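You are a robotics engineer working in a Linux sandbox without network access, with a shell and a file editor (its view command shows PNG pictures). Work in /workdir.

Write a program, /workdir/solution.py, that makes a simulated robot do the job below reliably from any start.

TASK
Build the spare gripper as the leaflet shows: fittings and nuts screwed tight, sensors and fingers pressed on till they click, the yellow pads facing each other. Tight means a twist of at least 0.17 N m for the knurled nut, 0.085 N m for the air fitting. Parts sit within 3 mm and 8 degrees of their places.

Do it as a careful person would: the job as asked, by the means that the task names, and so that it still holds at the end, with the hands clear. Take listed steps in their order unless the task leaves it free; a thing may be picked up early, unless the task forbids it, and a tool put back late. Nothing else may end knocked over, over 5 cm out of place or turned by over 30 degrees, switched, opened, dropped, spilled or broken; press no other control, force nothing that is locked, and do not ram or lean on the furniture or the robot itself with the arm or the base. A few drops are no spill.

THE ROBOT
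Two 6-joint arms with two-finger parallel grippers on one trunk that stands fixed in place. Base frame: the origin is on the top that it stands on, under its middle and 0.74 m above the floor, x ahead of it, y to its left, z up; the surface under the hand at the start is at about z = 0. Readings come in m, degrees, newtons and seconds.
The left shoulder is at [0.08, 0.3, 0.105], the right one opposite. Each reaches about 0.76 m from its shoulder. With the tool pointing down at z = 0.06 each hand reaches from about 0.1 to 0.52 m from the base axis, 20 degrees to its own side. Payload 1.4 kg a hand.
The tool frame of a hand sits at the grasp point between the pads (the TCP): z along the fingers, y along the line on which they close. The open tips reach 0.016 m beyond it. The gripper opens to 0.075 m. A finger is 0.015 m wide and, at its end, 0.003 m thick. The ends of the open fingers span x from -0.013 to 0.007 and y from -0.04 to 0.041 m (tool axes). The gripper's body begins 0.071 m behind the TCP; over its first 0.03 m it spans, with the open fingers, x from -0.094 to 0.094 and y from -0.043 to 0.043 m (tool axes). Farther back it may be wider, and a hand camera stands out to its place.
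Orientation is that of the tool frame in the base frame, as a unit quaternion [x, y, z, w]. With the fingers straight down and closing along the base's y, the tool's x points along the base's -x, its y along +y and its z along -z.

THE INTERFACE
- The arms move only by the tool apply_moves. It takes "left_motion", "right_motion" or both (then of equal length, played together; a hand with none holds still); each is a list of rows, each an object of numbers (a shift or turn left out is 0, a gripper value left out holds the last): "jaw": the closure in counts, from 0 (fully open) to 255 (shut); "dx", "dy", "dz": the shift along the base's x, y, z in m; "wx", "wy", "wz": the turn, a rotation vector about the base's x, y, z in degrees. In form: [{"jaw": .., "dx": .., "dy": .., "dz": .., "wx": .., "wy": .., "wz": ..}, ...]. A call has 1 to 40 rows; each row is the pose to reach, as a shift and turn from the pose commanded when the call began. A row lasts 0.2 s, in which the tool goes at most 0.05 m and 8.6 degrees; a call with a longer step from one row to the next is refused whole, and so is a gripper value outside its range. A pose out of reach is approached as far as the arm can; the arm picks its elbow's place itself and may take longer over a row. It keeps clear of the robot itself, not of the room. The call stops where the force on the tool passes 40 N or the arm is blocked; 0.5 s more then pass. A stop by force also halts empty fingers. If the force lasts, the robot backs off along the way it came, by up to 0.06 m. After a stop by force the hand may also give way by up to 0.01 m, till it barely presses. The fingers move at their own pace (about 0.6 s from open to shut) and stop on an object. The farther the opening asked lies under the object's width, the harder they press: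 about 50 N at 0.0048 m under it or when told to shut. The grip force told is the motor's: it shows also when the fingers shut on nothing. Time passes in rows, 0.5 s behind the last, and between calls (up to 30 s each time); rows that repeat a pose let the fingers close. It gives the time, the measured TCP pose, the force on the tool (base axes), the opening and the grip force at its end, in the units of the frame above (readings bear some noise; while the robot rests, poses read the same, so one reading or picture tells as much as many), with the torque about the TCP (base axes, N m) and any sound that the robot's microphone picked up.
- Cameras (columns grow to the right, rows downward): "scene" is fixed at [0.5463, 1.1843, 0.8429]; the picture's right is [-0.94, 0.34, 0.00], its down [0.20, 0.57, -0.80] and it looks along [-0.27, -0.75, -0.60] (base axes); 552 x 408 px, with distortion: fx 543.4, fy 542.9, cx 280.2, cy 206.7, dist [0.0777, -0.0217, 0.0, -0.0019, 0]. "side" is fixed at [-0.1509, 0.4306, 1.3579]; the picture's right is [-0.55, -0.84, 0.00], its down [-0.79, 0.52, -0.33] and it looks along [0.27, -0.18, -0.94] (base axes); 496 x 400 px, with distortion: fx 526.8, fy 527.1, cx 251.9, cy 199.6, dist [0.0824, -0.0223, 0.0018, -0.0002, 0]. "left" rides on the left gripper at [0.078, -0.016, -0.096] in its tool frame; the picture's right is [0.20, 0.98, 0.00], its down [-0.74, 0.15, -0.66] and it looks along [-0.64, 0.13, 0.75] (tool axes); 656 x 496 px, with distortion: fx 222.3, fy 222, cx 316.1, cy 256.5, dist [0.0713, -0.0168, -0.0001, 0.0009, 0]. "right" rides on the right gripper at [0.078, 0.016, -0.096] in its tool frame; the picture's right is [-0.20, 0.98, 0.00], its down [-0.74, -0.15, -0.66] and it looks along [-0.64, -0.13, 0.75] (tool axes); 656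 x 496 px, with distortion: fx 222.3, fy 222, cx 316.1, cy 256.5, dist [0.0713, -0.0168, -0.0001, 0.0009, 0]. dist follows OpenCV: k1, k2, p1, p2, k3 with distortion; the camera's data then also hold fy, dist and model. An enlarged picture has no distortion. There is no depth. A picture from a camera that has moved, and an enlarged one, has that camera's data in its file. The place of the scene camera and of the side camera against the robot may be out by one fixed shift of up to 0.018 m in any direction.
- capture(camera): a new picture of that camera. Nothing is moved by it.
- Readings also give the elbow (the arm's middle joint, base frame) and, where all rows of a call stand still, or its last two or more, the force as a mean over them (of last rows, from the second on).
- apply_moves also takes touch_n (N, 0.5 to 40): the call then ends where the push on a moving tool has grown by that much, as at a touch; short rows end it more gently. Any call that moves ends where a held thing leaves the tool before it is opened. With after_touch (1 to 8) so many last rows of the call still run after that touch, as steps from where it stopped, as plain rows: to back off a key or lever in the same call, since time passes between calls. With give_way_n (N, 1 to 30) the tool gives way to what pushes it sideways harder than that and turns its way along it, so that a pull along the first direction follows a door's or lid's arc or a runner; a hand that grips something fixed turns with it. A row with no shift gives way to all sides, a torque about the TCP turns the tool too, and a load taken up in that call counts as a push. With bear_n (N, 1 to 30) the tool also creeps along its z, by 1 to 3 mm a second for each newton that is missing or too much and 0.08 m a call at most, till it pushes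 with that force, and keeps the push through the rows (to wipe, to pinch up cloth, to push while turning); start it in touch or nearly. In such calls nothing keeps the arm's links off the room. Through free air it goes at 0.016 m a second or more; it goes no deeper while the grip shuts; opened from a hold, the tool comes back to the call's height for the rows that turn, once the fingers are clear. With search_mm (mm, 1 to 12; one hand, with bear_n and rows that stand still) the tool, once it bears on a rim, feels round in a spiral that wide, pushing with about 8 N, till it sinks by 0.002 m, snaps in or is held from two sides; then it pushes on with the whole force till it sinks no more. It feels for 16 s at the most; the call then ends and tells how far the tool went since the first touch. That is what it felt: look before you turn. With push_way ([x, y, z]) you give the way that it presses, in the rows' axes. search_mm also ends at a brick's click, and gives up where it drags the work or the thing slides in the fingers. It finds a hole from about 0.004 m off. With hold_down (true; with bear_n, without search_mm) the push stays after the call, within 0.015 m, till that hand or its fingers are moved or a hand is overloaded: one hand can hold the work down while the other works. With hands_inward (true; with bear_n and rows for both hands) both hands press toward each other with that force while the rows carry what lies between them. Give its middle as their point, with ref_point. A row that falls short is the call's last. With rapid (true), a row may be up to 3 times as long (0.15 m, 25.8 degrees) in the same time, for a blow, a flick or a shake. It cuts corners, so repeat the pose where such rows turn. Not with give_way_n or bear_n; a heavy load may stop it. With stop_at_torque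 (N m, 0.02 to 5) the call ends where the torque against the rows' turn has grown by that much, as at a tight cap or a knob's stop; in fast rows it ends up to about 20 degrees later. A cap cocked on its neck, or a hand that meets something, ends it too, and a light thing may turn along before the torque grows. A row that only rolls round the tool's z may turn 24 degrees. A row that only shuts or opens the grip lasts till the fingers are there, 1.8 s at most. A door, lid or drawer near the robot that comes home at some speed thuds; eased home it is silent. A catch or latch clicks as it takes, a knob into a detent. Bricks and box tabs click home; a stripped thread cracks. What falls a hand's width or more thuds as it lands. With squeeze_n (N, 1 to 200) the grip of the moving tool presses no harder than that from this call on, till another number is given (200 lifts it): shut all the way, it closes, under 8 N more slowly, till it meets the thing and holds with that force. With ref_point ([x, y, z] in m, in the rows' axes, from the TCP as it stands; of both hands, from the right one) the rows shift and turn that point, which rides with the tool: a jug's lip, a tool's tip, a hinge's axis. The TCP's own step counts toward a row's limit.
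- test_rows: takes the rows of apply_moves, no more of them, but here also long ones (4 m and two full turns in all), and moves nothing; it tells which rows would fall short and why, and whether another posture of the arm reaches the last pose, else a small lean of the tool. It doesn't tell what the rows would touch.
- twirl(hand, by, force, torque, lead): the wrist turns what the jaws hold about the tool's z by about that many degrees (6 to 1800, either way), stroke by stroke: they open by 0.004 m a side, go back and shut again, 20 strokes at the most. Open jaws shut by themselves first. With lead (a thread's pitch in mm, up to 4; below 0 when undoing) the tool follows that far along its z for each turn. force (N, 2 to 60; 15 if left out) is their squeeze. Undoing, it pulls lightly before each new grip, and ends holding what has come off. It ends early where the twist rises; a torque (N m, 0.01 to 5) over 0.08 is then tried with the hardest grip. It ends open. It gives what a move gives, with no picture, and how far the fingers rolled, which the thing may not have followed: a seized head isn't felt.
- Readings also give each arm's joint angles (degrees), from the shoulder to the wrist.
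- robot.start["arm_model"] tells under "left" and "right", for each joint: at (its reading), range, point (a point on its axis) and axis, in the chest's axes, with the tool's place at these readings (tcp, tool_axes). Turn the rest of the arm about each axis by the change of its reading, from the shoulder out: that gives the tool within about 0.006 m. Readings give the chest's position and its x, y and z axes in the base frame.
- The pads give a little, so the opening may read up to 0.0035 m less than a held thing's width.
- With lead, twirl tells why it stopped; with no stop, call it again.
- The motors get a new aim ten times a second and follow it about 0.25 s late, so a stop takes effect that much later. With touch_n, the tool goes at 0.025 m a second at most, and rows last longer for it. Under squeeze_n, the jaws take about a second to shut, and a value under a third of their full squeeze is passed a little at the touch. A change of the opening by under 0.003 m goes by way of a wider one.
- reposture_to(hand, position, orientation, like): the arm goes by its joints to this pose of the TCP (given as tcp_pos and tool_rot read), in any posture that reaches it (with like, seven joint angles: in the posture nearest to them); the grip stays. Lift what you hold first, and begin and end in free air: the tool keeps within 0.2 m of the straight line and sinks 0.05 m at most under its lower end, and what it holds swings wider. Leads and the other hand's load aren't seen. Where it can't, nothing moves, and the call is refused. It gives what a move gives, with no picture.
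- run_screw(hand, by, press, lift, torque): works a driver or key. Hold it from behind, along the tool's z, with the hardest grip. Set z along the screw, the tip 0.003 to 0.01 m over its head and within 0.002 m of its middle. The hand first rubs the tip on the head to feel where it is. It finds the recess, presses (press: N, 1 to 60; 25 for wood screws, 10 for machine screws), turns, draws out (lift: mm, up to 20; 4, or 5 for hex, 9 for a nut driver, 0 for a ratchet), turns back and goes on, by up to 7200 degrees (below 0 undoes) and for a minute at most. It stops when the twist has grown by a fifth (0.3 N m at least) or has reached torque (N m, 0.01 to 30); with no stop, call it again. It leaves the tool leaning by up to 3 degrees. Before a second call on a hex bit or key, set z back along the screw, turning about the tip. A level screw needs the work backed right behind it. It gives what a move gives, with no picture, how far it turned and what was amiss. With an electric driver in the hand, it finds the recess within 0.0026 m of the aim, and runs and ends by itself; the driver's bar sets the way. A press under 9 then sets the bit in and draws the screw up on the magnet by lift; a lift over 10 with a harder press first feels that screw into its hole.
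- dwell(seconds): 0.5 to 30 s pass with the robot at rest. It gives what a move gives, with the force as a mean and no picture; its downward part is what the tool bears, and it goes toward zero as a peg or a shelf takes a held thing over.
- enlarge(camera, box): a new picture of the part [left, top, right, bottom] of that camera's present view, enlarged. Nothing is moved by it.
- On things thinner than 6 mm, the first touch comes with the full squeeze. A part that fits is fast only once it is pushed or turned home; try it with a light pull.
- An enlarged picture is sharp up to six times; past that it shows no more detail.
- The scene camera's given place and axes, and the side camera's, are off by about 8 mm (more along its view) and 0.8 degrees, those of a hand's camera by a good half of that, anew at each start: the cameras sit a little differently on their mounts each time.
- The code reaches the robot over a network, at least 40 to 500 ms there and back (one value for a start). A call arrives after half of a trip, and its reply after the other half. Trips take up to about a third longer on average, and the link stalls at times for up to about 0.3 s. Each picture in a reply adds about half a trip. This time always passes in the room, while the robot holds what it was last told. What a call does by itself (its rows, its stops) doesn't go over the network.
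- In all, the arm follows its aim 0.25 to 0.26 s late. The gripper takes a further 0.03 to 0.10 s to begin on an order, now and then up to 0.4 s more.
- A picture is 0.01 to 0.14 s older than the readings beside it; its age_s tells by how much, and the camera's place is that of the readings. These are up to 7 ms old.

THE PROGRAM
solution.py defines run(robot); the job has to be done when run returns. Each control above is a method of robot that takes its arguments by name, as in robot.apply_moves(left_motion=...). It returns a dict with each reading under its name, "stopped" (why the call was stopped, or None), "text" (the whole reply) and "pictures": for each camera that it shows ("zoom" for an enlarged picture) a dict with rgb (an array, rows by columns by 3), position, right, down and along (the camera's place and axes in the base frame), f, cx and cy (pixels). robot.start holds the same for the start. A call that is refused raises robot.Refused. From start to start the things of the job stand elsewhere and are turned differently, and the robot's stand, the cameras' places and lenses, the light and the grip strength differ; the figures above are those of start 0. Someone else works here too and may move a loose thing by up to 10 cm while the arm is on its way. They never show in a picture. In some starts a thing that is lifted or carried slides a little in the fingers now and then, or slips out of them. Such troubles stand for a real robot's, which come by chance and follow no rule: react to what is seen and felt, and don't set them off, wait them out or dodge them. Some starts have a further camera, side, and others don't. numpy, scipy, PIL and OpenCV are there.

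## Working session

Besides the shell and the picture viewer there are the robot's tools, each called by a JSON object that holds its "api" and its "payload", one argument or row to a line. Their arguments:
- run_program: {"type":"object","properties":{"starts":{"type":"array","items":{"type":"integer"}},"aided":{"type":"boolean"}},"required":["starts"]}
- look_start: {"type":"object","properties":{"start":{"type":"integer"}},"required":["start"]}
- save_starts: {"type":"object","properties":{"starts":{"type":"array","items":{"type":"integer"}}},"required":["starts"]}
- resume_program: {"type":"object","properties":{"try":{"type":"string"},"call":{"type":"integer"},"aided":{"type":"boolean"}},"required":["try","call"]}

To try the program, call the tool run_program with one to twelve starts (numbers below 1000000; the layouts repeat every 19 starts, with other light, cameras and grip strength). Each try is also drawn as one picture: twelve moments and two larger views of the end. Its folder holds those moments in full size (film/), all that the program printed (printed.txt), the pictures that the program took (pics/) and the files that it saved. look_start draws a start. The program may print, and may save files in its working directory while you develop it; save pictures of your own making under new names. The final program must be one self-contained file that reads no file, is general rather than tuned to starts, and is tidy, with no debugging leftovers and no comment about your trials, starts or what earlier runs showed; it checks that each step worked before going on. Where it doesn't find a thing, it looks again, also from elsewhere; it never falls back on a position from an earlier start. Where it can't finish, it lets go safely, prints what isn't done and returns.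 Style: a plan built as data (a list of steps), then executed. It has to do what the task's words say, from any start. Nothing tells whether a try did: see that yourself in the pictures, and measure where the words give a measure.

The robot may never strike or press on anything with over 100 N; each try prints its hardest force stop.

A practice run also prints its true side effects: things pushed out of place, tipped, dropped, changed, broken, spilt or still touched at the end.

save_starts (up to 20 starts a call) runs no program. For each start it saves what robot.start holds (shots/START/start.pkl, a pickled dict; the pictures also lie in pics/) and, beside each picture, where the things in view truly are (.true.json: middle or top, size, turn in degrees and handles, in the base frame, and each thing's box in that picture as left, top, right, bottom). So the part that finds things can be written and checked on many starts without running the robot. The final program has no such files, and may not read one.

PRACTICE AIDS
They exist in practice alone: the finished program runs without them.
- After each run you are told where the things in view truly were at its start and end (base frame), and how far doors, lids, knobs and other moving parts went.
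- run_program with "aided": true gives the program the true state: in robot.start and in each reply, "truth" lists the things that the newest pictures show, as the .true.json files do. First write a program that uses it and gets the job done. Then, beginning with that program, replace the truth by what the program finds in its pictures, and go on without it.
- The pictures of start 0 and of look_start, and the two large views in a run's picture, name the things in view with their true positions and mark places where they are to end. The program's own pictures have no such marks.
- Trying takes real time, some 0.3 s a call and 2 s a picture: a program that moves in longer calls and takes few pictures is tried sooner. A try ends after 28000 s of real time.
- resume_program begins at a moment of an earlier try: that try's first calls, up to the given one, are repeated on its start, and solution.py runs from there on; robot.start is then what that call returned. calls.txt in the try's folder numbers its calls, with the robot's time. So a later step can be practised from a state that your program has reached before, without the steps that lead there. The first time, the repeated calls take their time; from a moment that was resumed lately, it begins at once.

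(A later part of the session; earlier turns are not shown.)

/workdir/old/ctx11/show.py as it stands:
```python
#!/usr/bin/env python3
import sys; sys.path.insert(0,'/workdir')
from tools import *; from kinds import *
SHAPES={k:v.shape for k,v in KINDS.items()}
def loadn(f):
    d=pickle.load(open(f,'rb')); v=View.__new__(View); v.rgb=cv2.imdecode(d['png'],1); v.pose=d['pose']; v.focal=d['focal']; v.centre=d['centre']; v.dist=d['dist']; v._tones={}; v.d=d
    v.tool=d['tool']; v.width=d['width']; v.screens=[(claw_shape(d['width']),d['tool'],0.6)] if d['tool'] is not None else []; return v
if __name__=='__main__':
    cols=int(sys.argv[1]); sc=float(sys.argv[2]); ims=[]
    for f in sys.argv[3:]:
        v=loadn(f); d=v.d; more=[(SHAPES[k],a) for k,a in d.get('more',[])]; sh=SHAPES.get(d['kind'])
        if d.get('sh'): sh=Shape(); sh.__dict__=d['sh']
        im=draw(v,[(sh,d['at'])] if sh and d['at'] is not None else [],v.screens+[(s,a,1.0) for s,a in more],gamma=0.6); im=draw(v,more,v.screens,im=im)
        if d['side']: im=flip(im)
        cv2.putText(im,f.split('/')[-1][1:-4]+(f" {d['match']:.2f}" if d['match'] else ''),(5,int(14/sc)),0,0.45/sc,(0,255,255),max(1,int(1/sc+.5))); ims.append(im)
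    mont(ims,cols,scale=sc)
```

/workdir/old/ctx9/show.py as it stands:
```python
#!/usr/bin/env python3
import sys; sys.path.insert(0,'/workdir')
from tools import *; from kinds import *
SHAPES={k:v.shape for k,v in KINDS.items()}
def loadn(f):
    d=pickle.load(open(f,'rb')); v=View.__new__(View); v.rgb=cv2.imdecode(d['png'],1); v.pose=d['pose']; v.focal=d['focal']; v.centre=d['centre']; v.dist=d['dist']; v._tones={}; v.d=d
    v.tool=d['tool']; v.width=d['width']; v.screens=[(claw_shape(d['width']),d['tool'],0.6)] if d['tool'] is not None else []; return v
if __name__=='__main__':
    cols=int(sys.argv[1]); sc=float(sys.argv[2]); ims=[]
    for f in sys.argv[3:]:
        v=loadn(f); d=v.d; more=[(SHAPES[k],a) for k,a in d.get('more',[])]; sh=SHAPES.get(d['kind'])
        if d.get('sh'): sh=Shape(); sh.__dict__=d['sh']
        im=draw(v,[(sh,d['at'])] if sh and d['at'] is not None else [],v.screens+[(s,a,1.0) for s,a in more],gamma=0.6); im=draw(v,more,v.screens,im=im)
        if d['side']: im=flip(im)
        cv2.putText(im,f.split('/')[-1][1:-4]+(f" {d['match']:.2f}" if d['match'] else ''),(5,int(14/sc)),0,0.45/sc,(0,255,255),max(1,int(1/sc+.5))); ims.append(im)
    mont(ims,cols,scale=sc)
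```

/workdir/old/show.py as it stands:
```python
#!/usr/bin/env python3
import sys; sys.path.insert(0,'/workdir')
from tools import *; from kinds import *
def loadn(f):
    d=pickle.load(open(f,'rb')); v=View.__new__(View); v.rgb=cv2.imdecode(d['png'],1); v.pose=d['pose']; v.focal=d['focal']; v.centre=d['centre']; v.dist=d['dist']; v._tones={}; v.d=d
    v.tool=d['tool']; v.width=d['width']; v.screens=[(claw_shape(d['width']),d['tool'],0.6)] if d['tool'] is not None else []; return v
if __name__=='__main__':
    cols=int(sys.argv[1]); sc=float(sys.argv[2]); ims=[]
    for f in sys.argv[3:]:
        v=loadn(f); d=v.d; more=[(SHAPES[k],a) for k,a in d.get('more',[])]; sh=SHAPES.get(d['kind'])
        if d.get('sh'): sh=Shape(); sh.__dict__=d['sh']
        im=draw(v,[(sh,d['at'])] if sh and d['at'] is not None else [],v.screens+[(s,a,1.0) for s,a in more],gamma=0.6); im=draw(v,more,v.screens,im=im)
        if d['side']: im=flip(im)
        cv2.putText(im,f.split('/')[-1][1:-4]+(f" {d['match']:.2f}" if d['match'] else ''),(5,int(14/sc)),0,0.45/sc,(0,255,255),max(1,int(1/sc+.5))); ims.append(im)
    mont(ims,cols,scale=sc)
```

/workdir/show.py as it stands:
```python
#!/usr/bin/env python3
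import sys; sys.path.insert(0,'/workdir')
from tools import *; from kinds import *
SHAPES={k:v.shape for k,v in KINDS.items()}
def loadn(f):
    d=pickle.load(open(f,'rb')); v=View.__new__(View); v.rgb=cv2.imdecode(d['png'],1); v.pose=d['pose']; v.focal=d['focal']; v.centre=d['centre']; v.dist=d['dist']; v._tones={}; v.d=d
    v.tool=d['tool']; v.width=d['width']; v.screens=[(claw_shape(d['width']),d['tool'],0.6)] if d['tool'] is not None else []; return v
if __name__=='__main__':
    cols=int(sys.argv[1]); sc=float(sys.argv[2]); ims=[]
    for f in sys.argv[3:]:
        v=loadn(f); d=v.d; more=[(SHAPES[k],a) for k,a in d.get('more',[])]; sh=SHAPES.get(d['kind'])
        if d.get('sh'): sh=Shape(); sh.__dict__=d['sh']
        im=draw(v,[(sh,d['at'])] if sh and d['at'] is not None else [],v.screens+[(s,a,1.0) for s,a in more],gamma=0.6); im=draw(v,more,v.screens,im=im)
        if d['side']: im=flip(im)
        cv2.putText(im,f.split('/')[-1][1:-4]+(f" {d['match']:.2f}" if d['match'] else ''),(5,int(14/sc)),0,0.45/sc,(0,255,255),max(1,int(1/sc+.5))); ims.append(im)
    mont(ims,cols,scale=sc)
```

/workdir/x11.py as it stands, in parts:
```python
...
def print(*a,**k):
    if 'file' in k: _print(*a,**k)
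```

View /workdir/runs/045_start350/film.png

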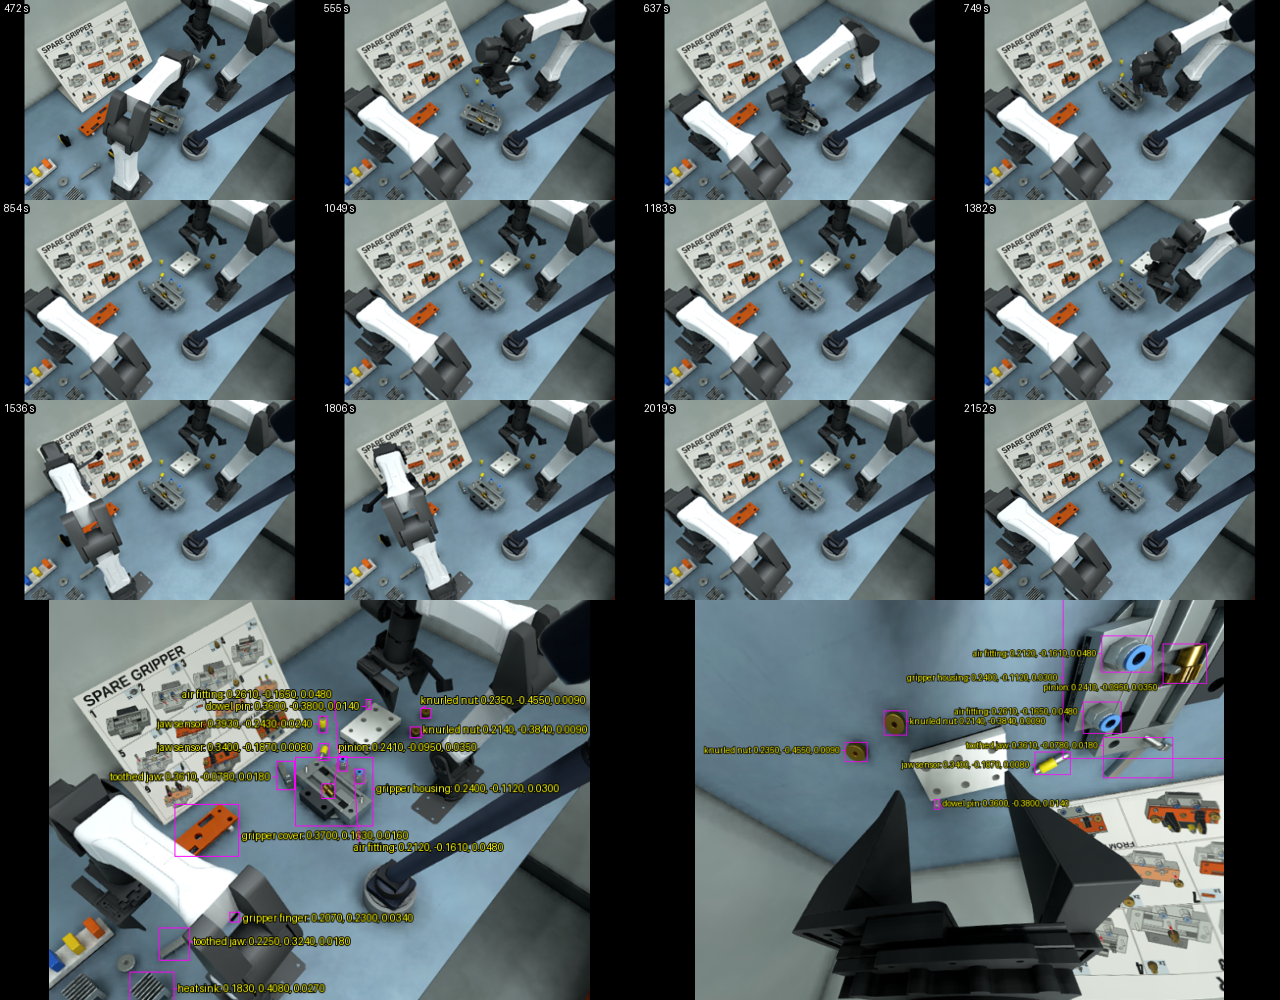

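```bash
cd /workdir; ls runs/045_start350 | head -20; ls runs/045_start350/film; sed -n 325,340p runs/045_start350/calls.txt; cat hand.py | sed -n 1,225p
```

```text
calls.txt
film
film.png
log.txt
n0009_over1.pkl
n0009_over2.pkl
n0009_over3.pkl
n0009_over4.pkl
n0025_over10.pkl
n0025_over11.pkl
n0025_over5.pkl
n0025_over6.pkl
n0025_over7.pkl
n0025_over8.pkl
n0025_over9.pkl
n0039_over12.pkl
n0039_over13.pkl
n0039_over14.pkl
n0039_over15.pkl
n0039_over16.pkl
00_472s.png
01_555s.png
02_637s.png
03_749s.png
04_854s.png
05_1049s.png
06_1183s.png
07_1382s.png
08_1536s.png
09_1806s.png
10_2019s.png
11_2152s.png
325 632.4 s enlarge
326 633.7 s apply_moves
327 634.6 s apply_moves
328 635.5 s apply_moves
329 636.4 s apply_moves
330 637.3 s apply_moves
331 638.4 s apply_moves
332 639.5 s apply_moves
333 646.3 s apply_moves
334 651.9 s apply_moves
335 652.1 s enlarge
336 653.5 s apply_moves
337 654.6 s apply_moves
338 655.7 s apply_moves
339 656.8 s apply_moves
340 664.7 s apply_moves
from kinds import *
from arm import *

OPEN = 75.0
WIDE = (108, 0, 548, 333)  # the part of a hand camera's picture that overlooks the table
CAMERA = {side: pose((78, -16 * k, -96.2), squared(np.array(
    [[0.203 * k, -0.7386, -0.6428], [0.9792, 0.1536 * k, 0.1324 * k], [0.001 * k, -0.6563, 0.7545]])))
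    for side, k in (("left", 1), ("right", -1))}


class Trouble(Exception):
    """A step that didn't work."""


class Hopeless(Trouble):
    """Trouble against which no further try helps."""


class Blocked(Trouble):
    """An arm can't go the way that was chosen."""


class Lost(Trouble):
    """A part isn't where it was."""

    def __init__(self, part):
        super().__init__(f"the {part.kind.name} isn't where it was")
        self.part, self.place = part, part.middle


class Dropped(Trouble):
    """A part has left the fingers."""

    def __init__(self, part, place):
        super().__init__(f"the {part.kind.name} has left the fingers")
        self.part, self.place = part, place


class Hand:
    """One arm with its gripper and camera. Poses are true ones (mm) unless they are called read."""

    def __init__(self, robot, side, calibration):
        self.robot, self.side, self.calibration = robot, side, calibration
        self.sign = 1 if side == "left" else -1
        self.share = np.arange(Calibration.ARM) + (0 if side == "left" else Calibration.ARM)
        self.heard, self.hold = "", None
        self.take(robot.start)
        self.chain = Chain(robot.start["arm_model"][side], np.array(robot.start["chest position"]), self.read)
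        self.home = self.chain.slopes(upright(self.chain.foot + (339, 0, 112), 0))[:3, 3:]
        self.lens, self.seat = View(robot.start["pictures"][side]), CAMERA[side]
        self.aim, self.table = self.read, None
        self.parking = upright((225, 320 * self.sign, 165), 5 * self.sign, 5)

    def take(self, reply):
        value = lambda name: np.array(reply[f"{self.side}_{name}"], float)
        self.read = pose(value("tcp_pos") * 1000, Rotation.from_quat(value("tool_rot")).as_matrix())
        self.force, self.torque = value("wrist_force"), value("torque")  # debug
        self.squeeze = float(value("gripper_force"))  # debug
        self.width = float(value("grip_width")) * 1000
        self.stopped, self.short = reply["stopped"], "out of reach" in reply["text"]
        self.reply = reply  # debug
        self.listen(reply)

    def listen(self, reply):
        self.heard += "".join(line for line in reply["text"].splitlines() if line.startswith("heard"))

    @property
    def load(self):
        """Points of the held part, as balls in the tool's frame."""
        return self.hold.balls if self.hold else np.zeros((0, 4))

    def stand(self, errors):
        foot = pose(self.chain.foot)
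        return nudge(foot, errors[6:12] - np.r_[self.home @ errors[3:6], 0, 0, 0]) @ inv(foot)

    def corrector(self, read):
        """A function that gives the true tool pose for a state of the calibration."""
        slopes = self.chain.slopes(read)

        def true_tool(state):
            errors = state[self.share]
            return self.stand(errors) @ nudge(read, slopes @ errors[:6]) @ pose(Z * errors[18])
        return true_tool

    def margin(self, tools):
        errors = self.calibration.state[self.share]
        return self.chain.margin(inv(self.stand(errors)) @ tools @ pose(-Z * errors[18]), errors[:6])

    def lifted(self, tool, by):
        """The pose so much higher, leaning outwards as far as the arm needs to get there."""
        across = self.chain.posture(tool)[2][1]
        tools = np.array([nudge(tool, np.r_[Z * by, -lean * across]) for lean in range(0, 46, 3)])
        return tools[np.argmax(np.minimum(self.margin(tools), 2))]

    def true(self, read):
        return self.corrector(read)(self.calibration.state)

    def reading(self, goal):
        """The read pose at which the tool truly is at goal."""
        read = goal
        for _ in range(3):
            read = nudge(read, gap(goal, self.true(read)))
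        return read

    @property
    def tool(self):
        return self.true(self.read)

    def mount(self, state=None):
        return nudge(self.seat, (self.calibration.state if state is None else state)[self.share][12:18])

    def play(self, reads, opening=None, **options):
        """Goes through read poses, in rows and calls no longer than the robot takes."""
        path, longest = [self.aim], np.array([48, 8.3]) * (3 if options.get("rapid") else 1)
        for read in reads:
            start, step = path[-1], gap(read, path[-1])
            count = int((np.linalg.norm(step.reshape(2, 3), axis=1) / longest).max()) + 1
            path += [nudge(start, step * (i + 1) / count) for i in range(count)]
        jaw = {} if opening is None else {"jaw": int(round(255 * (1 - np.clip(opening / OPEN, 0, 1))))}
        for first in range(1, len(path), 40):
            steps = [gap(read, path[first - 1]) / (1000, 1000, 1000, 1, 1, 1) for read in path[first:first + 40]]
            rows = [dict(zip(("dx", "dy", "dz", "wx", "wy", "wz"), map(float, step)), **jaw) for step in steps]
            try:
                self.take(self.robot.apply_moves(**{f"{self.side}_motion": rows}, **options))
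            except self.robot.Refused as refusal:
                raise Blocked(f"a move was refused: {refusal}") from refusal
            self.aim = self.read if self.stopped or self.short or "bear_n" in options else path[first + len(rows) - 1]
            if self.stopped or self.short: say("STOP", self.side, extra(self.reply)[:200])
            if opening:
                self.hold = None
            if self.hold and self.width < self.hold.grip.width - 6.5:
                part, self.hold = self.hold.part, None
                raise Dropped(part, self.tool[:3, 3])
            if self.stopped:
                return

    def shift(self, step, pace=25.0, rest=0, **options):
        """Moves the commanded pose by a step (mm, degrees) along a straight line."""
        step = np.r_[step, np.zeros(6 - len(step))]
        count = int(max(np.linalg.norm(step[:3]) / pace, np.linalg.norm(step[3:]) / 8) + 0.999) or 1
        self.play([nudge(self.aim, step * min(i + 1, count) / count) for i in range(count + rest)], **options)

    def line(self, goal, **options):
        self.shift(gap(self.reading(goal), self.aim), **options)

    def allow(self, share):
        """Takes a share of the tool's present lag behind its command as lasting, so that later moves make up for it."""
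        self.aim = nudge(self.aim, share * gap(self.read, self.aim))

    def settle(self, goal, within=0.6, tries=5, point=np.zeros(3), tilt=0.5):
        """Corrects the command till a point of the tool has got to where goal puts it, in spite of the friction."""
        worst, stuck = np.inf, 0
        for left in range(tries, -1, -1):
            error = gap(goal @ pose(point), self.tool @ pose(point))
            before, worst = worst, np.abs(error * (1, 1, 0.6, 0.6, 0.6, 0.6)).max()
            stuck += worst > max(6, before - 1)
            if stuck > 2 or worst > 6 and not left:
                say("stuck", error, left, self.force)
                raise Blocked(f"the {self.side} hand doesn't get to its place")
            if not left or np.linalg.norm(error * (1, 1, 0.4, tilt, tilt, tilt)) < within:
                break
            self.shift(0.8 * gap(goal, self.tool) * min(8 / worst, 1))
        self.allow(0.5)
        return error

    def dipped(self, tool, depth):
        """A pose lowered by the shoulder alone."""
        way = self.chain.slopes(tool)[:, 1]
        return nudge(tool, way * depth / -way[2])

    def dip(self, depth, pace=3.0, **options):
        """Lowers the tool by the shoulder alone: the other joints stick, so it keeps to its line."""
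        count = int(abs(depth) / pace + 0.999)
        self.play([self.dipped(self.aim, depth * min(i + 1, count) / count) for i in range(count + 1)], **options)

    def swing(self, stations, **options):
        """Goes through read poses along the arm's natural way."""
        self.allow(0.2)
        reads = [self.aim]
        for station in stations:
            reads += self.chain.sweep(reads[-1], station) + [station]
        self.play(reads[1:], **options)
        if self.stopped:
            raise Blocked(f"the {self.side} arm was stopped on its way: {self.stopped}")

    def grip(self, opening, **options):
        self.play([self.aim], opening=opening, **options)

    def look(self, point=None, size=None, box=WIDE):
        """An enlarged picture, of size mm around a point if one is given, with the camera's true pose."""
        if point is not None:
            self.lens.pose = self.tool @ self.mount()
            half = np.clip(size / 2 * self.lens.scale(np.asarray(point)), 41.5, 247) * np.array([1.31, 1])
            middle = np.clip(self.lens.project(point), half, self.lens.rgb.shape[1::-1] - half)
            box = np.r_[middle - half, middle + half]
        reply = self.robot.enlarge(camera=self.side, box=[int(v) for v in box])
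        self.listen(reply)
        view = View(reply["pictures"]["zoom"])
        view.corrector = self.corrector(view.pose @ inv(self.seat))
        view.hand, view.width = self, self.width
        return self.place(view)

    def place(self, view):
        """Gives a view the camera's pose as it is known now."""
        view.tool = view.corrector(self.calibration.state)
        view.pose = view.tool @ self.mount()
        view.screens = [(claw_shape(round(view.width)), view.tool, 0.6)]
        return view

    def find_camera(self):
        """Learns where the camera sits from the fingers that it sees."""
        for opening in (OPEN, 20.0):
            self.grip(opening)
            view = self.look(carry(self.tool, (0, 0, -8)), 45 + opening * 0.55)
            view.pose, claws = self.mount(), claw_shape(opening)
            starts = [pose(view.pose[:3, :3] @ (a, b, 0)) for a in range(-12, 13, 3) for b in range(-12, 13, 3)]
            blur = view.scale(np.zeros(3)) * 1.5
            starts.sort(key=lambda at: -Edges(view, claws, at, 2 * blur, blur=2.0).support(at, blur).mean())
            at, match, certainty = max((fit(view, claws, at, (8, 8, 8, 0.3, 0.3, 0.3), 3) for at in starts[:5]),
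                                       key=lambda result: result[1])
            note("claws", view, claws, at, match)
            if match > 0.5:
                noise = np.linalg.inv(certainty) * 4 + np.diag([0.25, 0.25, 0.25, 0.3, 0.3, 0.3]) ** 2
                self.calibration.update(lambda state: gap(view.pose @ inv(self.mount(state)), at), noise, self.share)
        self.grip(OPEN)
```

```bash
cd /workdir; cat room.py; cat plan.py
```

```text
from hand import *

MAST = mast_shape()


@lru_cache
def gripper_balls(sign, opening):
    """Balls (x, y, z, radius) that fill a gripper with its camera, in the tool's frame."""
    balls = [(88, -16 * sign, -108, 24), (50, -8 * sign, -118, 20), (-44, 0, -128, 40)]
    balls += [(x, y, -82, 22) for x in (-70, -42, -14) for y in (-30, 0, 30)]
    for k in (1, -1):
        balls += [(x, k * (opening / 2 + 12), -64, 12) for x in np.linspace(-76, -5, 6)]
        for z in (14, 10, 5, 0, -6, -13, -21, -30, -42):
            radius, back = np.interp(z, (-52, -13.5, 15.5), (11.8, 3.7, 1.5)), np.interp(z, (-52, 0, 15.5), (-62, -15, -4))
            count = int((6.5 - back) / (2 * radius + 2)) + 1
            balls += [(x, k * (opening / 2 + radius), z, radius) for x in np.linspace(back + radius, 6.5 - radius, count)]
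    return np.array(balls, float)


def moved(poses, points):
    return points @ poses[:, :3, :3].transpose(0, 2, 1) + poses[:, None, :3, 3]


def placed(tools, balls):
    centres = moved(tools, balls[:, :3])
    return np.concatenate([centres, 0 * centres[..., :1] + balls[:, 3:]], -1)


def arm_balls(hand, tools):
    """For each tool pose, the balls of the foot and upper arm, and those of the forearm and wrist."""
    _, points, axes = hand.chain.posture(tools)

    def row(a, b, radii):
        shares = np.linspace(0, 1, len(radii))
        return np.stack([np.c_[a + (b - a) * share, np.full(len(a), r)] for share, r in zip(shares, radii)], 1)
    foot, shoulder, elbow, knuckle, wrist, _ = points.transpose(1, 0, 2)
    return (np.hstack([row(foot + 20 * Z, shoulder, (50, 50, 64)), row(shoulder, elbow, [33] * 7)]),
            np.hstack([row(elbow, knuckle, [33] * 7), row(wrist, wrist + 55 * axes[:, 4], (40, 40))]))


def between(these, those):
    """The least gap between two sets of balls."""
    apart = np.linalg.norm(these[..., :, None, :3] - those[..., None, :, :3], axis=-1)
    return (apart - these[..., :, None, 3] - those[..., None, :, 3]).min((-2, -1))


class Clutter:
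    """How high the unknown things stand: all room is taken but that through which bare table was seen.

    What isn't a wall is taken to slope back from its foot, as the leaflet does.
    """
    CELL, CORNER, SIZE = 5.0, np.array([-150, -750]), (180, 300)
    LEVELS = (0, 15, 30, 45, 65, 90, 120, 150, 180, 220, 260, 300, 600)

    def __init__(self):
        self.cells = np.dstack([*(np.indices(self.SIZE) * self.CELL + self.CORNER[:, None, None]), np.zeros(self.SIZE)])
        self.heights, self.spaces = np.full(self.SIZE, 600.0), None

    def carve(self, views, parts):
        """Frees the room that these views show to be empty but for the known parts."""
        strange, masked = np.zeros((2, *self.SIZE), bool)
        for view in views:
            known = grown(sum(silhouette(view, part.shape, part.at) for part in parts), 9)
            other = cv2.blur(view.paints.share("bare"), (5, 5)) < 0.5
            bare = view.paints.free & ~grown(other, 4)
            marks = np.dstack([bare, view.paints.free & other & ~known, known]).astype(np.float32)
            for level in self.LEVELS[:-3]:
                points = self.cells + Z * level
                seen = sample(marks, view.project(points), cv2.BORDER_CONSTANT) > 0.5
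                seen &= ((points - view.pose[:3, 3]) @ view.pose[:3, 2:3] > 40) & (level < view.pose[2, 3] - 30)
                self.heights[seen[..., 0] & (self.heights > level)] = level
                if not level:
                    strange, masked = strange | seen[..., 1], masked | seen[..., 2]
        self.heights[masked & ~strange] = 0
        for part in parts:
            self.heights[self.under(part)] = 0
        if self.spaces is None:
            self.heights[~strange & (self.cells[..., 0] < 430) & (np.abs(self.cells[..., 1]) < 430)] = 0
        heights = cv2.morphologyEx(self.heights, cv2.MORPH_OPEN, np.ones((2, 2)))
        wall = cv2.erode(np.uint8(heights > 300), np.ones((self.SIZE[0] * 2 // 3, 1)), borderValue=0).any(0)
        heights[self.cells[..., 0] < 110] = 0
        slope = 1.73 * self.CELL * cv2.distanceTransform(np.uint8(heights > 0), cv2.DIST_L2, 5)
        heights = np.where(wall, 600, np.minimum(heights, 20 + slope))
        self.spaces = [(cv2.distanceTransform(np.uint8(heights <= level), cv2.DIST_L2, 5) - 0.5) * self.CELL
                       for level in self.LEVELS[:-1]]

    def under(self, part):
        outline = cv2.convexHull(carry(part.at, part.shape.corners())[:, :2].astype(np.float32))
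        corners = self.cell(outline[:, 0])[:, ::-1].astype(np.int32)
        return grown(cv2.fillConvexPoly(np.zeros(self.SIZE, np.uint8), corners, 1), 2)

    def cell(self, points):
        return np.clip(((points[..., :2] - self.CORNER) / self.CELL).round().astype(int), 0, np.subtract(self.SIZE, 1))

    def distance(self, points):
        rows, columns = np.moveaxis(self.cell(points), -1, 0)
        return np.min([np.hypot(space[rows, columns].clip(0), (points[..., 2] - top).clip(0))
                       for space, top in zip(self.spaces, self.LEVELS[1:])], 0)


class Room:
    """What stands on the table, and the arms' ways among it."""

    def __init__(self, robot):
        self.calibration = Calibration()
        self.hands = [Hand(robot, side, self.calibration) for side in ("left", "right")]
        self.parts, self.clutter = [], Clutter()
        self.intent, self.shunned = None, []  # the hand and tool pose last aimed at, and those at which work went wrong

    def all(self, name):
        return [part for part in self.parts if part.kind.name == name]

    @property
    def housing(self):
        return self.all("housing")[0]

    def other(self, hand):
        return self.hands[self.hands[0] is hand]

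    def aversion(self, hand, tools):
        """The cost of trying again what has gone wrong before."""
        return sum(cost * near(tools, tool, 30, 20) + 5 * near(tools, tool, 30, 179)
                   for whose, tool, cost in self.shunned if whose is hand)

    def distance(self, points, skip=None):
        """How far points are from all things but one part; beyond 80 mm it isn't exact."""
        result, near = self.clutter.distance(points), np.linalg.norm(points[..., :2], axis=-1) < 130
        result[near] = np.minimum(result[near], MAST.distance(points[near]))
        for part in self.parts:
            near = np.linalg.norm(points - part.middle, axis=-1) < part.kind.reach + 80
            if part is not skip and near.any():
                result[near] = np.minimum(result[near], part.shape.distance(carry(inv(part.at), points[near])))
        return result

    def clearance(self, hand, tools, opening, skip=None, parked=True):
        """For each tool pose, the gap between the arm with its load and all things, and its height over the table.

        The other arm counts as parked, or else where it is.
        """
        gripper, (base, forearm) = gripper_balls(hand.sign, round(opening)), arm_balls(hand, tools)
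        body = placed(tools, gripper[:12])
        balls = np.hstack([placed(tools, np.r_[gripper, hand.load]), forearm])
        other = self.other(hand)
        beside = (other.parking if parked else other.tool)[None]
        rest = np.hstack([*arm_balls(other, beside), placed(beside, gripper_balls(other.sign, OPEN)[:18])])
        gaps = [(self.distance(balls[..., :3], skip) - balls[..., 3]).min(1),
                between(np.hstack([body, forearm]), rest) - 22,
                between(np.hstack([balls[:, :len(gripper):2], forearm[:, -2:]]), base) - 8]
        return np.min(gaps, 0), (balls[..., 2] - balls[..., 3]).min(1)

    def travel(self, hand, goal, opening=None):
        """Takes the tool to a pose by a way that keeps clear of everything."""
        ways = []
        for stations in self.ways(hand, goal):
            tools = np.array(sum((hand.chain.sweep(a, b, 0.4) for a, b in zip([hand.tool] + stations, stations)), [hand.tool]))
            clear = np.minimum(*self.clearance(hand, tools, max(hand.width, opening or 0), parked=False))
            ends = [(clear[end] - 2, np.linalg.norm(tools[:, :3, 3] - tools[end, :3, 3], axis=1)) for end in (0, -1)]
            wanted = np.min([np.minimum(there + 0.3 * away, 16) for there, away in ends], 0)
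            margins = hand.margin(tools)
            lack = np.nan_to_num(wanted - clear, nan=99) + 50 * (margins.min() < min(margins[0], 0) - 2)
            cost = sum(half.max().clip(0) for half in np.array_split(lack + 2 * (np.minimum(wanted, 5) - clear).clip(0), 2))
            ways.append((np.nan_to_num(cost, nan=999), -lack.max(), stations))
            if cost <= 0:
                break
        _, spare, stations = min(ways, key=lambda way: way[0])
        say("travel", hand.side, len(ways), round(spare, 1), goal[:3, 3])
        if spare < -14:
            raise Blocked(f"there is no clear way for the {hand.side} arm")
        self.calibration.loosen(hand.share[:6], 0.08)
        fresh = [b for a, b in zip([hand.tool] + stations, stations) if np.abs(gap(a, b)).max() > 0.1]
        hand.swing([hand.reading(station) for station in fresh or [goal]], opening=opening)

    @staticmethod
    def ways(hand, goal):
        """Lists of stations to a goal, the plainest first; a long way leads over the loose parts."""
        ends = np.array([hand.chain.polar(hand.tool), hand.chain.polar(goal)])
        far = np.linalg.norm(gap(goal, hand.tool)[:2]) > 70
        drawn_in, round_about = ends.copy(), np.array([ends[0], ends.mean(0), ends[1]])
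        drawn_in[:, 1], round_about[1, 1] = ends[:, 1].clip(0, 330), ends[:, 1].max()
        levels = (0, 60, 85, 100, 120, 145, 170, 200)[2 * far:]
        uneven = [pair for level in levels[2::2] for pair in ((level, levels[0]), (levels[0], level))]
        for heights in [(level, level) for level in levels] + uneven:
            for polars in (ends, drawn_in, round_about):
                rises = (np.linspace(*heights, len(polars)) - polars[:, 2]).clip(0)
                yield [hand.lifted(hand.chain.tool(polar), rise) for polar, rise in zip(polars, rises)] + [goal]

    def park(self, hand):
        if np.abs(gap(hand.parking, hand.tool)).max() > 30:
            self.travel(hand, hand.parking)

    def approach(self, hand, tool, rise, opening=None):
        """Takes a hand to so much above a pose, with the other one out of its way."""
        self.intent = hand, tool
        self.park(self.other(hand))
        self.travel(hand, hand.lifted(tool, rise), opening)
from route import *


class Thread(NamedTuple):
    length: float
    pitch: float
    twist: float  # N m at which it is tight


class Step(NamedTuple):
    name: str
    kind: str
    site: np.ndarray  # the part's pose in the housing
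    entry: float  # how far above its site the part first meets the assembly
    thread: Thread = None
    click: bool = False
    slides: bool = False  # whether it stays free to slide along the housing

    @property
    def rest(self):
        """How far above its site the part gets without being screwed or pressed."""
        return self.thread.length if self.thread else 4.0 * self.click

    @property
    def play(self):
        """How much wider than the part the fingers open at its site."""
        return 12 if self.thread else 9


FITTING, NUT = Thread(4.0, 1.337, 0.085), Thread(6.0, 1.0, 0.17)
HALF_TURN = flat(0, 0, 0, 180)
PLAN = [
    Step("first air fitting", "fitting", flat(25, -53.9, -8), 7.4, FITTING),
    Step("second air fitting", "fitting", flat(-25, -53.9, -8), 7.4, FITTING),
    Step("pinion", "pinion", flat(0, 0, -12), 19.7),
    Step("first toothed jaw", "rack", flat(-10, -17.2, -12), 12, slides=True),
    Step("second toothed jaw", "rack", HALF_TURN @ flat(-10, -17.2, -12), 12, slides=True),
    Step("first dowel pin", "dowel", flat(71.15, -18, -12), 12.3),
    Step("second dowel pin", "dowel", flat(-71.15, 18, -12), 12.3),
    Step("cover", "cover", flat(0, 0, 0), 24),
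    Step("first knurled nut", "nut", flat(71.2, 14.1, 8), 14, NUT),
    Step("second knurled nut", "nut", flat(-71.2, -14.1, 8), 14, NUT),
    Step("first sensor", "sensor", flat(25, 52.2, -18), 18.1, click=True),
    Step("second sensor", "sensor", flat(-25, 52.2, -18), 18.1, click=True),
    Step("first finger", "finger", flat(-35.1, -7.9, 10), 14, click=True, slides=True),
    Step("second finger", "finger", HALF_TURN @ flat(-35.1, -7.9, 10), 14, click=True, slides=True),
]
```

```bash
cd /workdir; ls runs/045_start350/n00[4-6]*; ./show.py 3 0.6 runs/045_start350/n004[1-4]*see* runs/045_start350/n005*see* runs/045_start350/n006*see*; python - <<'E'
from PIL import Image
a=Image.open('/workdir/v/a.png'); b=Image.open('/workdir/runs/045_start350/film/02_637s.png'); print(a.size,b.size)
c=Image.new('RGB',(max(a.width,b.width),a.height+b.height)); c.paste(a,(0,0)); c.paste(b,(0,a.height)); c.save('/workdir/v/b.png')
E
```

```text
runs/045_start350/n0041_see.pkl
runs/045_start350/n0044_see.pkl
runs/045_start350/n0052_see.pkl
runs/045_start350/n0056_see.pkl
runs/045_start350/n0066_see.pkl
(1182, 602) (640, 400)
```

View /workdir/v/b.png

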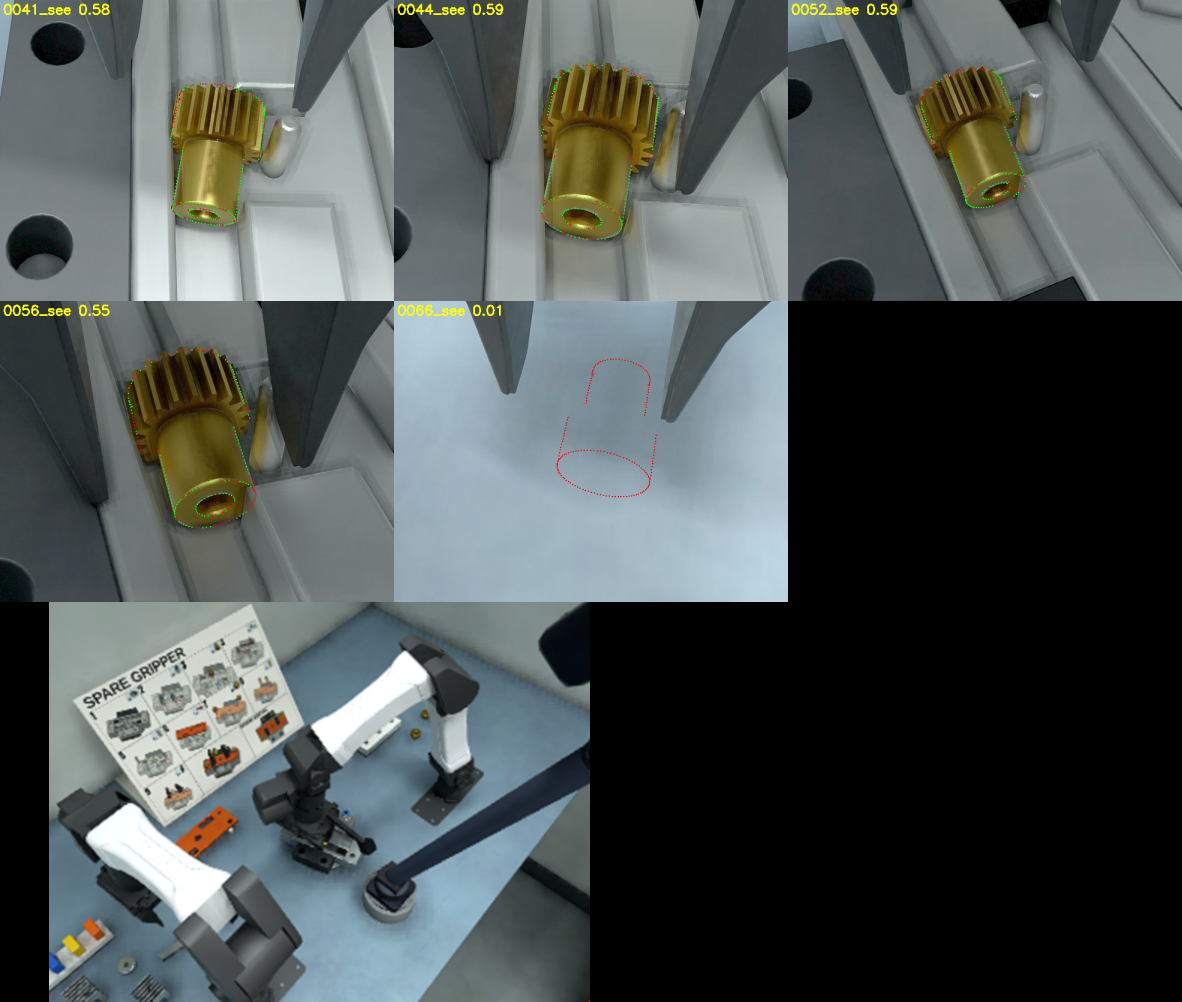

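```bash
cd /workdir; cat t96.py; echo ------; cat t97.py; echo -----; cat x11.py; echo ----; cat shapes.py | head -75
```

```text
import sys,time,os
from pd import *
for p in ALL:
    n=p.split('start')[1][:3]; i=p.split('drop')[1][:-3]; c=f'cache/cache_{n}_{i}.npy'
    if not os.path.exists(c) or sys.argv[1:] and f'{n}/{i}' not in sys.argv[1:]: continue
    B,kind,place,data,truth=load(p)[1]; kind=KINDS[kind]; room=B.room; H=room.housing
    at=np.load(c); part=Part(kind,room.calibration); part.put(at,kind.odd_stance(at)); room.parts.append(part); room.intent=None
    err=min(np.linalg.norm(np.multiply(t['centre'],1000)-part.middle) for t in truth if NAMES.get(t['name'])==kind.name)
    t0=time.process_time(); r=best_route(room,part,PLAN[int(i)]); tool=(part.at@r.grasp)[None]
    s=f"{n}/{i} {kind.name} err {err:.0f} at {carry(inv(H.at),part.middle).round()} tilt {np.degrees(np.arccos(at[2,2])):.0f} | cost {r.cost:.0f} "
    if np.isfinite(r.cost): s+=f"{'PINCH '+str((r.grip.point,r.grip.width)) if r.goal is None else 'via' if r.stance else 'direct'} slant {np.degrees(np.arccos(-tool[0,2,2])):.0f} clear {room.clearance(r.hand,tool,r.grip.opening,part)[0][0]:.1f}"
    w=way_out(room,part); print(s,w.round() if w.any() else '',f'{time.process_time()-t0:.0f}s',flush=True)
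------
import sys,time,os
from off import *
n=0
for d in sorted(glob.glob('runs/036_start*')+glob.glob('runs/034_start*'))[int(sys.argv[1])::2]:
    for i in (0,2,3,5,7,8,10,12):
        p=f'{d}/ck_{i}.pk'
        if not os.path.exists(p): continue
        B=load(p)[1]; room=B.room
        if not room.all('housing'): continue
        for part in room.all(PLAN[i].kind):
            r=best_route(room,part,PLAN[i]); w=way_out(room,part); n+=1
            if r.goal is None or w.any() or np.isinf(r.cost):
                m=grasp_costs(room,GRIPS[part.kind.name],part.at,10,GRIPS[part.kind.name].opening,part).min()
                print(d[5:],i,part.kind.name,part.middle.round(),'cost %.0f main %.0f'%(r.cost,m),r.grip.point,r.goal is None,w,flush=True)
print(n)
-----
FAULT={'drop':None}
RNG=[None]
_swing=Hand.swing
def swing(self,stations,**options):
    if self.hold and FAULT['drop'] is not None:
        target,d=FAULT['drop']
        reads=[self.aim]
        for station in stations: reads+=self.chain.sweep(reads[-1],station)+[station]
        apart=[np.linalg.norm((carry(self.true(r)@self.hold.grasp,self.hold.part.kind.middle)-target)[:2]) for r in reads]
        if min(apart)<95:
            FAULT['drop']=None
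            k=max(1,next(i for i,a in enumerate(apart) if a<=max(d,min(apart)+3))); part=self.hold.part
            self.play(reads[1:k+1],**options)
            say('INJECT drop',part.kind.name,k,len(reads),self.hold.at[:3,3])
            self.play([reads[k]]*2,opening=self.width+8); self.shift(Z*25)
            ROBOT.capture(camera='scene'); say('INJECT now',[(np.round(np.multiply(t['centre'],1000)).tolist(),t['yaw'],t['tilt']) for t in ROBOT.truth if NAMES.get(t['name']) in (part.kind.name,'housing')])
            raise Dropped(part,self.tool[:3,3])
    return _swing(self,stations,**options)
Hand.swing=swing
_check=Builder.check
def check(self,hand,step,housing):
    if FAULT.get('doubt'):
        FAULT['doubt']=False; say('INJECT doubt'); self.seat.doubts+=1; self.seat.height=0.0
        raise Trouble('injected doubt')
    return _check(self,hand,step,housing)
Builder.check=check
def run(robot):
    robot=begin(robot); B=Builder(robot); B.finder.survey()
    r=RNG[0]=np.random.default_rng(int(abs(robot.start['left_tcp_pos'][0]*1e4+robot.start['right_tcp_pos'][2]*1e6)))
    done,drops=[((),(0,2,3)),((2,3),(4,5,7)),((2,3,4,5,6),(7,)),((2,3,4,5,6),(7,8)),((3,4,7),(8,10,12))][r.integers(5)]
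    say('MODE',done,drops)
    for i in done+drops:
        step=PLAN[i]; say('=====',step.name,f'cpu {time.process_time():.0f}'); checkpoint(B,str(i))
        FAULT['drop']=(B.room.housing.middle,r.uniform(20,95)) if i in drops else None
        FAULT['doubt']=r.random()<0.4
        try: B.carry_out(step)
        except Exception as e:
            say('FAILED',repr(e),[f'{f.name}:{f.lineno}' for f in traceback.extract_tb(e.__traceback__)]); B.finder.clues=[]; B.withdraw()
            if i in (3,4,7): break
    say('DONE',f'cpu {time.process_time():.0f}')
    robot.capture(camera='scene')
    say('VERDICT',' '.join(f"{s.kind[:3]}{truth_of(s).split(' H ')[0][4:].replace(' yaw ','y').replace(' tilt ','t').replace(' ',',')}" for s in [PLAN[i] for i in done+drops]))
_print=print
def print(*a,**k):
    if 'file' in k: _print(*a,**k)
----
from vis import *

TOP = 38.0  # height of the housing's top face; the housing's frame lies in that face


def housing_shape():
    s = Shape(2.0).block(-85, 85, -33.9, 33.9, -27.4, -12, "b")
    s.loop([(-85, -33.9, 0), (85, -33.9, 0), (85, 33.9, 0), (-85, 33.9, 0)])
    s.block(-41.9, 41.9, -68.9, -33.9, -27.4, 0.2, "tsb")
    s.paint("slate").block(-39.9, 39.9, 33.9, 64, -27.4, 0.1, "tsb").paint("grey")
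    for k in (1, -1):
        s.block(k * 58.2, k * 85, -33.9, 33.9, -12, 0).block(-58.2, 58.2, k * 25.2, k * 33.9, -12, 0)
        s.block(k * 15, k * 58.2, -9.5, 9.5, -12, -0.4).block(k * 38.35, k * 58.2, -k * 9.5, -k * 25.2, -12, -0.4, "t")
        s.line((k * 58.2, -33.9, 0), (k * 58.2, 33.9, 0)).line((-58.2, k * 25.2, 0), (58.2, k * 25.2, 0))
        s.line((k * 15, -9.5, -0.4), (k * 15, 9.5, -0.4)).line((k * 15, k * 9.5, -0.4), (k * 58.2, k * 9.5, -0.4))
        s.line((k * 85, 33.9, 0), (k * 85, 33.9, -27.4)).line((k * 85, -33.9, 0), (k * 85, -33.9, -27.4))
        s.ring(5.3, 0, k * 71.15, -k * 18).ring(6.55, 0.2, k * 25, -53.9).ring(6.4, 0.1, k * 25, 52.2)
        s.barrel(2.7, 0, 21.35, k * 71.2, k * 14.1, "st")
    return s.barrel(2.95, -12, 7)


def cover_shape():
    s = Shape(2.0).paint("orange").block(-85, 85, -27.9, 27.9, 0, 8, "tsb").ring(7.8, 8)
    for k in (1, -1):
        s.ring(5.7, 8, k * 71.2, -k * 18).ring(3.6, 8, k * 71.2, k * 14.1)
        s.loop([(k * x, k * y, 8) for x, y in ((18.1, 10.7), (54.2, 10.7), (54.2, 24), (18.1, 24))])
    return s


def fitting_shape():
    s = Shape(0.7).paint("blue").barrel(7.97, 32.3, 36, edges="st").ring(3.96, 36).paint("chrome")
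    s.barrel(6.3, 1.3, 8, edges="sb").barrel(8.27, 24.2, 32.3, edges="st")
    corners = [(10.4 * np.cos(a), 10.4 * np.sin(a)) for a in np.arange(6) * np.pi / 3]
    for z in (8, 24.2):
        s.loop([(x, y, z) for x, y in corners])
    for x, y in corners:
        s.line((x, y, 8), (x, y, 24.2))
    return s.solid([(x, y, z) for x, y in corners for z in (8, 24.2)])


def pinion_shape():
    return Shape(0.7).paint("brass").barrel(6.9, 12, 26, edges="st").ring(3.3, 26).barrel(10.1, 0, 12, edges="sb")


def rack_shape():
    s = Shape(1.0).paint("steel").block(-38, 38, -7.2, 7.2, 0, 11.5, "tsb").block(-32.8, -19.2, -5.3, 5.3, 11.5, 21.5, "st")
    return s.block(-30.5, -21.5, -4.5, 4.5, 21.5, 35, "st").block(-29, -23, -3, 3, 35, 36, "t")


def dowel_shape():
    return Shape(0.6).paint("steel").barrel(5, 1.2, 26.7, edges="stb").ring(3.7, 28).barrel(3.7, 0, 28, edges="")


def nut_shape():
    return Shape(0.7).paint("brass").barrel(12.1, 6.3, 17.8, edges="stb").ring(3.4, 18).barrel(7.5, 0, 6.3, edges="sb")


def sensor_shape():
    s = Shape(0.7).paint("yellow").barrel(7.95, 17.6, 38, edges="sb").ring(6.5, 40.3).paint("chrome")
    return s.barrel(5.95, 0.5, 17.6, edges="sb").barrel(4.6, 38, 47, edges="st").ring(3.6, 47)


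def finger_shape():
    s = Shape(1.2).paint("yellow").block(7.8, 10.4, -1.95, 17.6, 40, 67, "tsb")
    s.paint("black").block(-10.15, 7.8, -18.5, 18.5, 0, 20.8, "tsb")
    root = [(-10.15, -2.9, 20.8), (7.8, -2.9, 20.8), (7.8, 18.6, 20.8), (-10.15, 18.6, 20.8)]
    tip = [(-2.7, -2.9, 68), (7.8, -2.9, 68), (7.8, 18.6, 68), (-2.7, 18.6, 68)]
    for a, b in zip(root, tip):
        s.line(a, b)
    waist = list(0.6 * np.array(root) + 0.4 * np.array(tip))
    return s.loop(tip).solid(root + waist).solid(waist + tip)


def holder_shape():
    s = Shape(2.0).block(-66, 66, -42, 42, 0, 26, "tsb")
```

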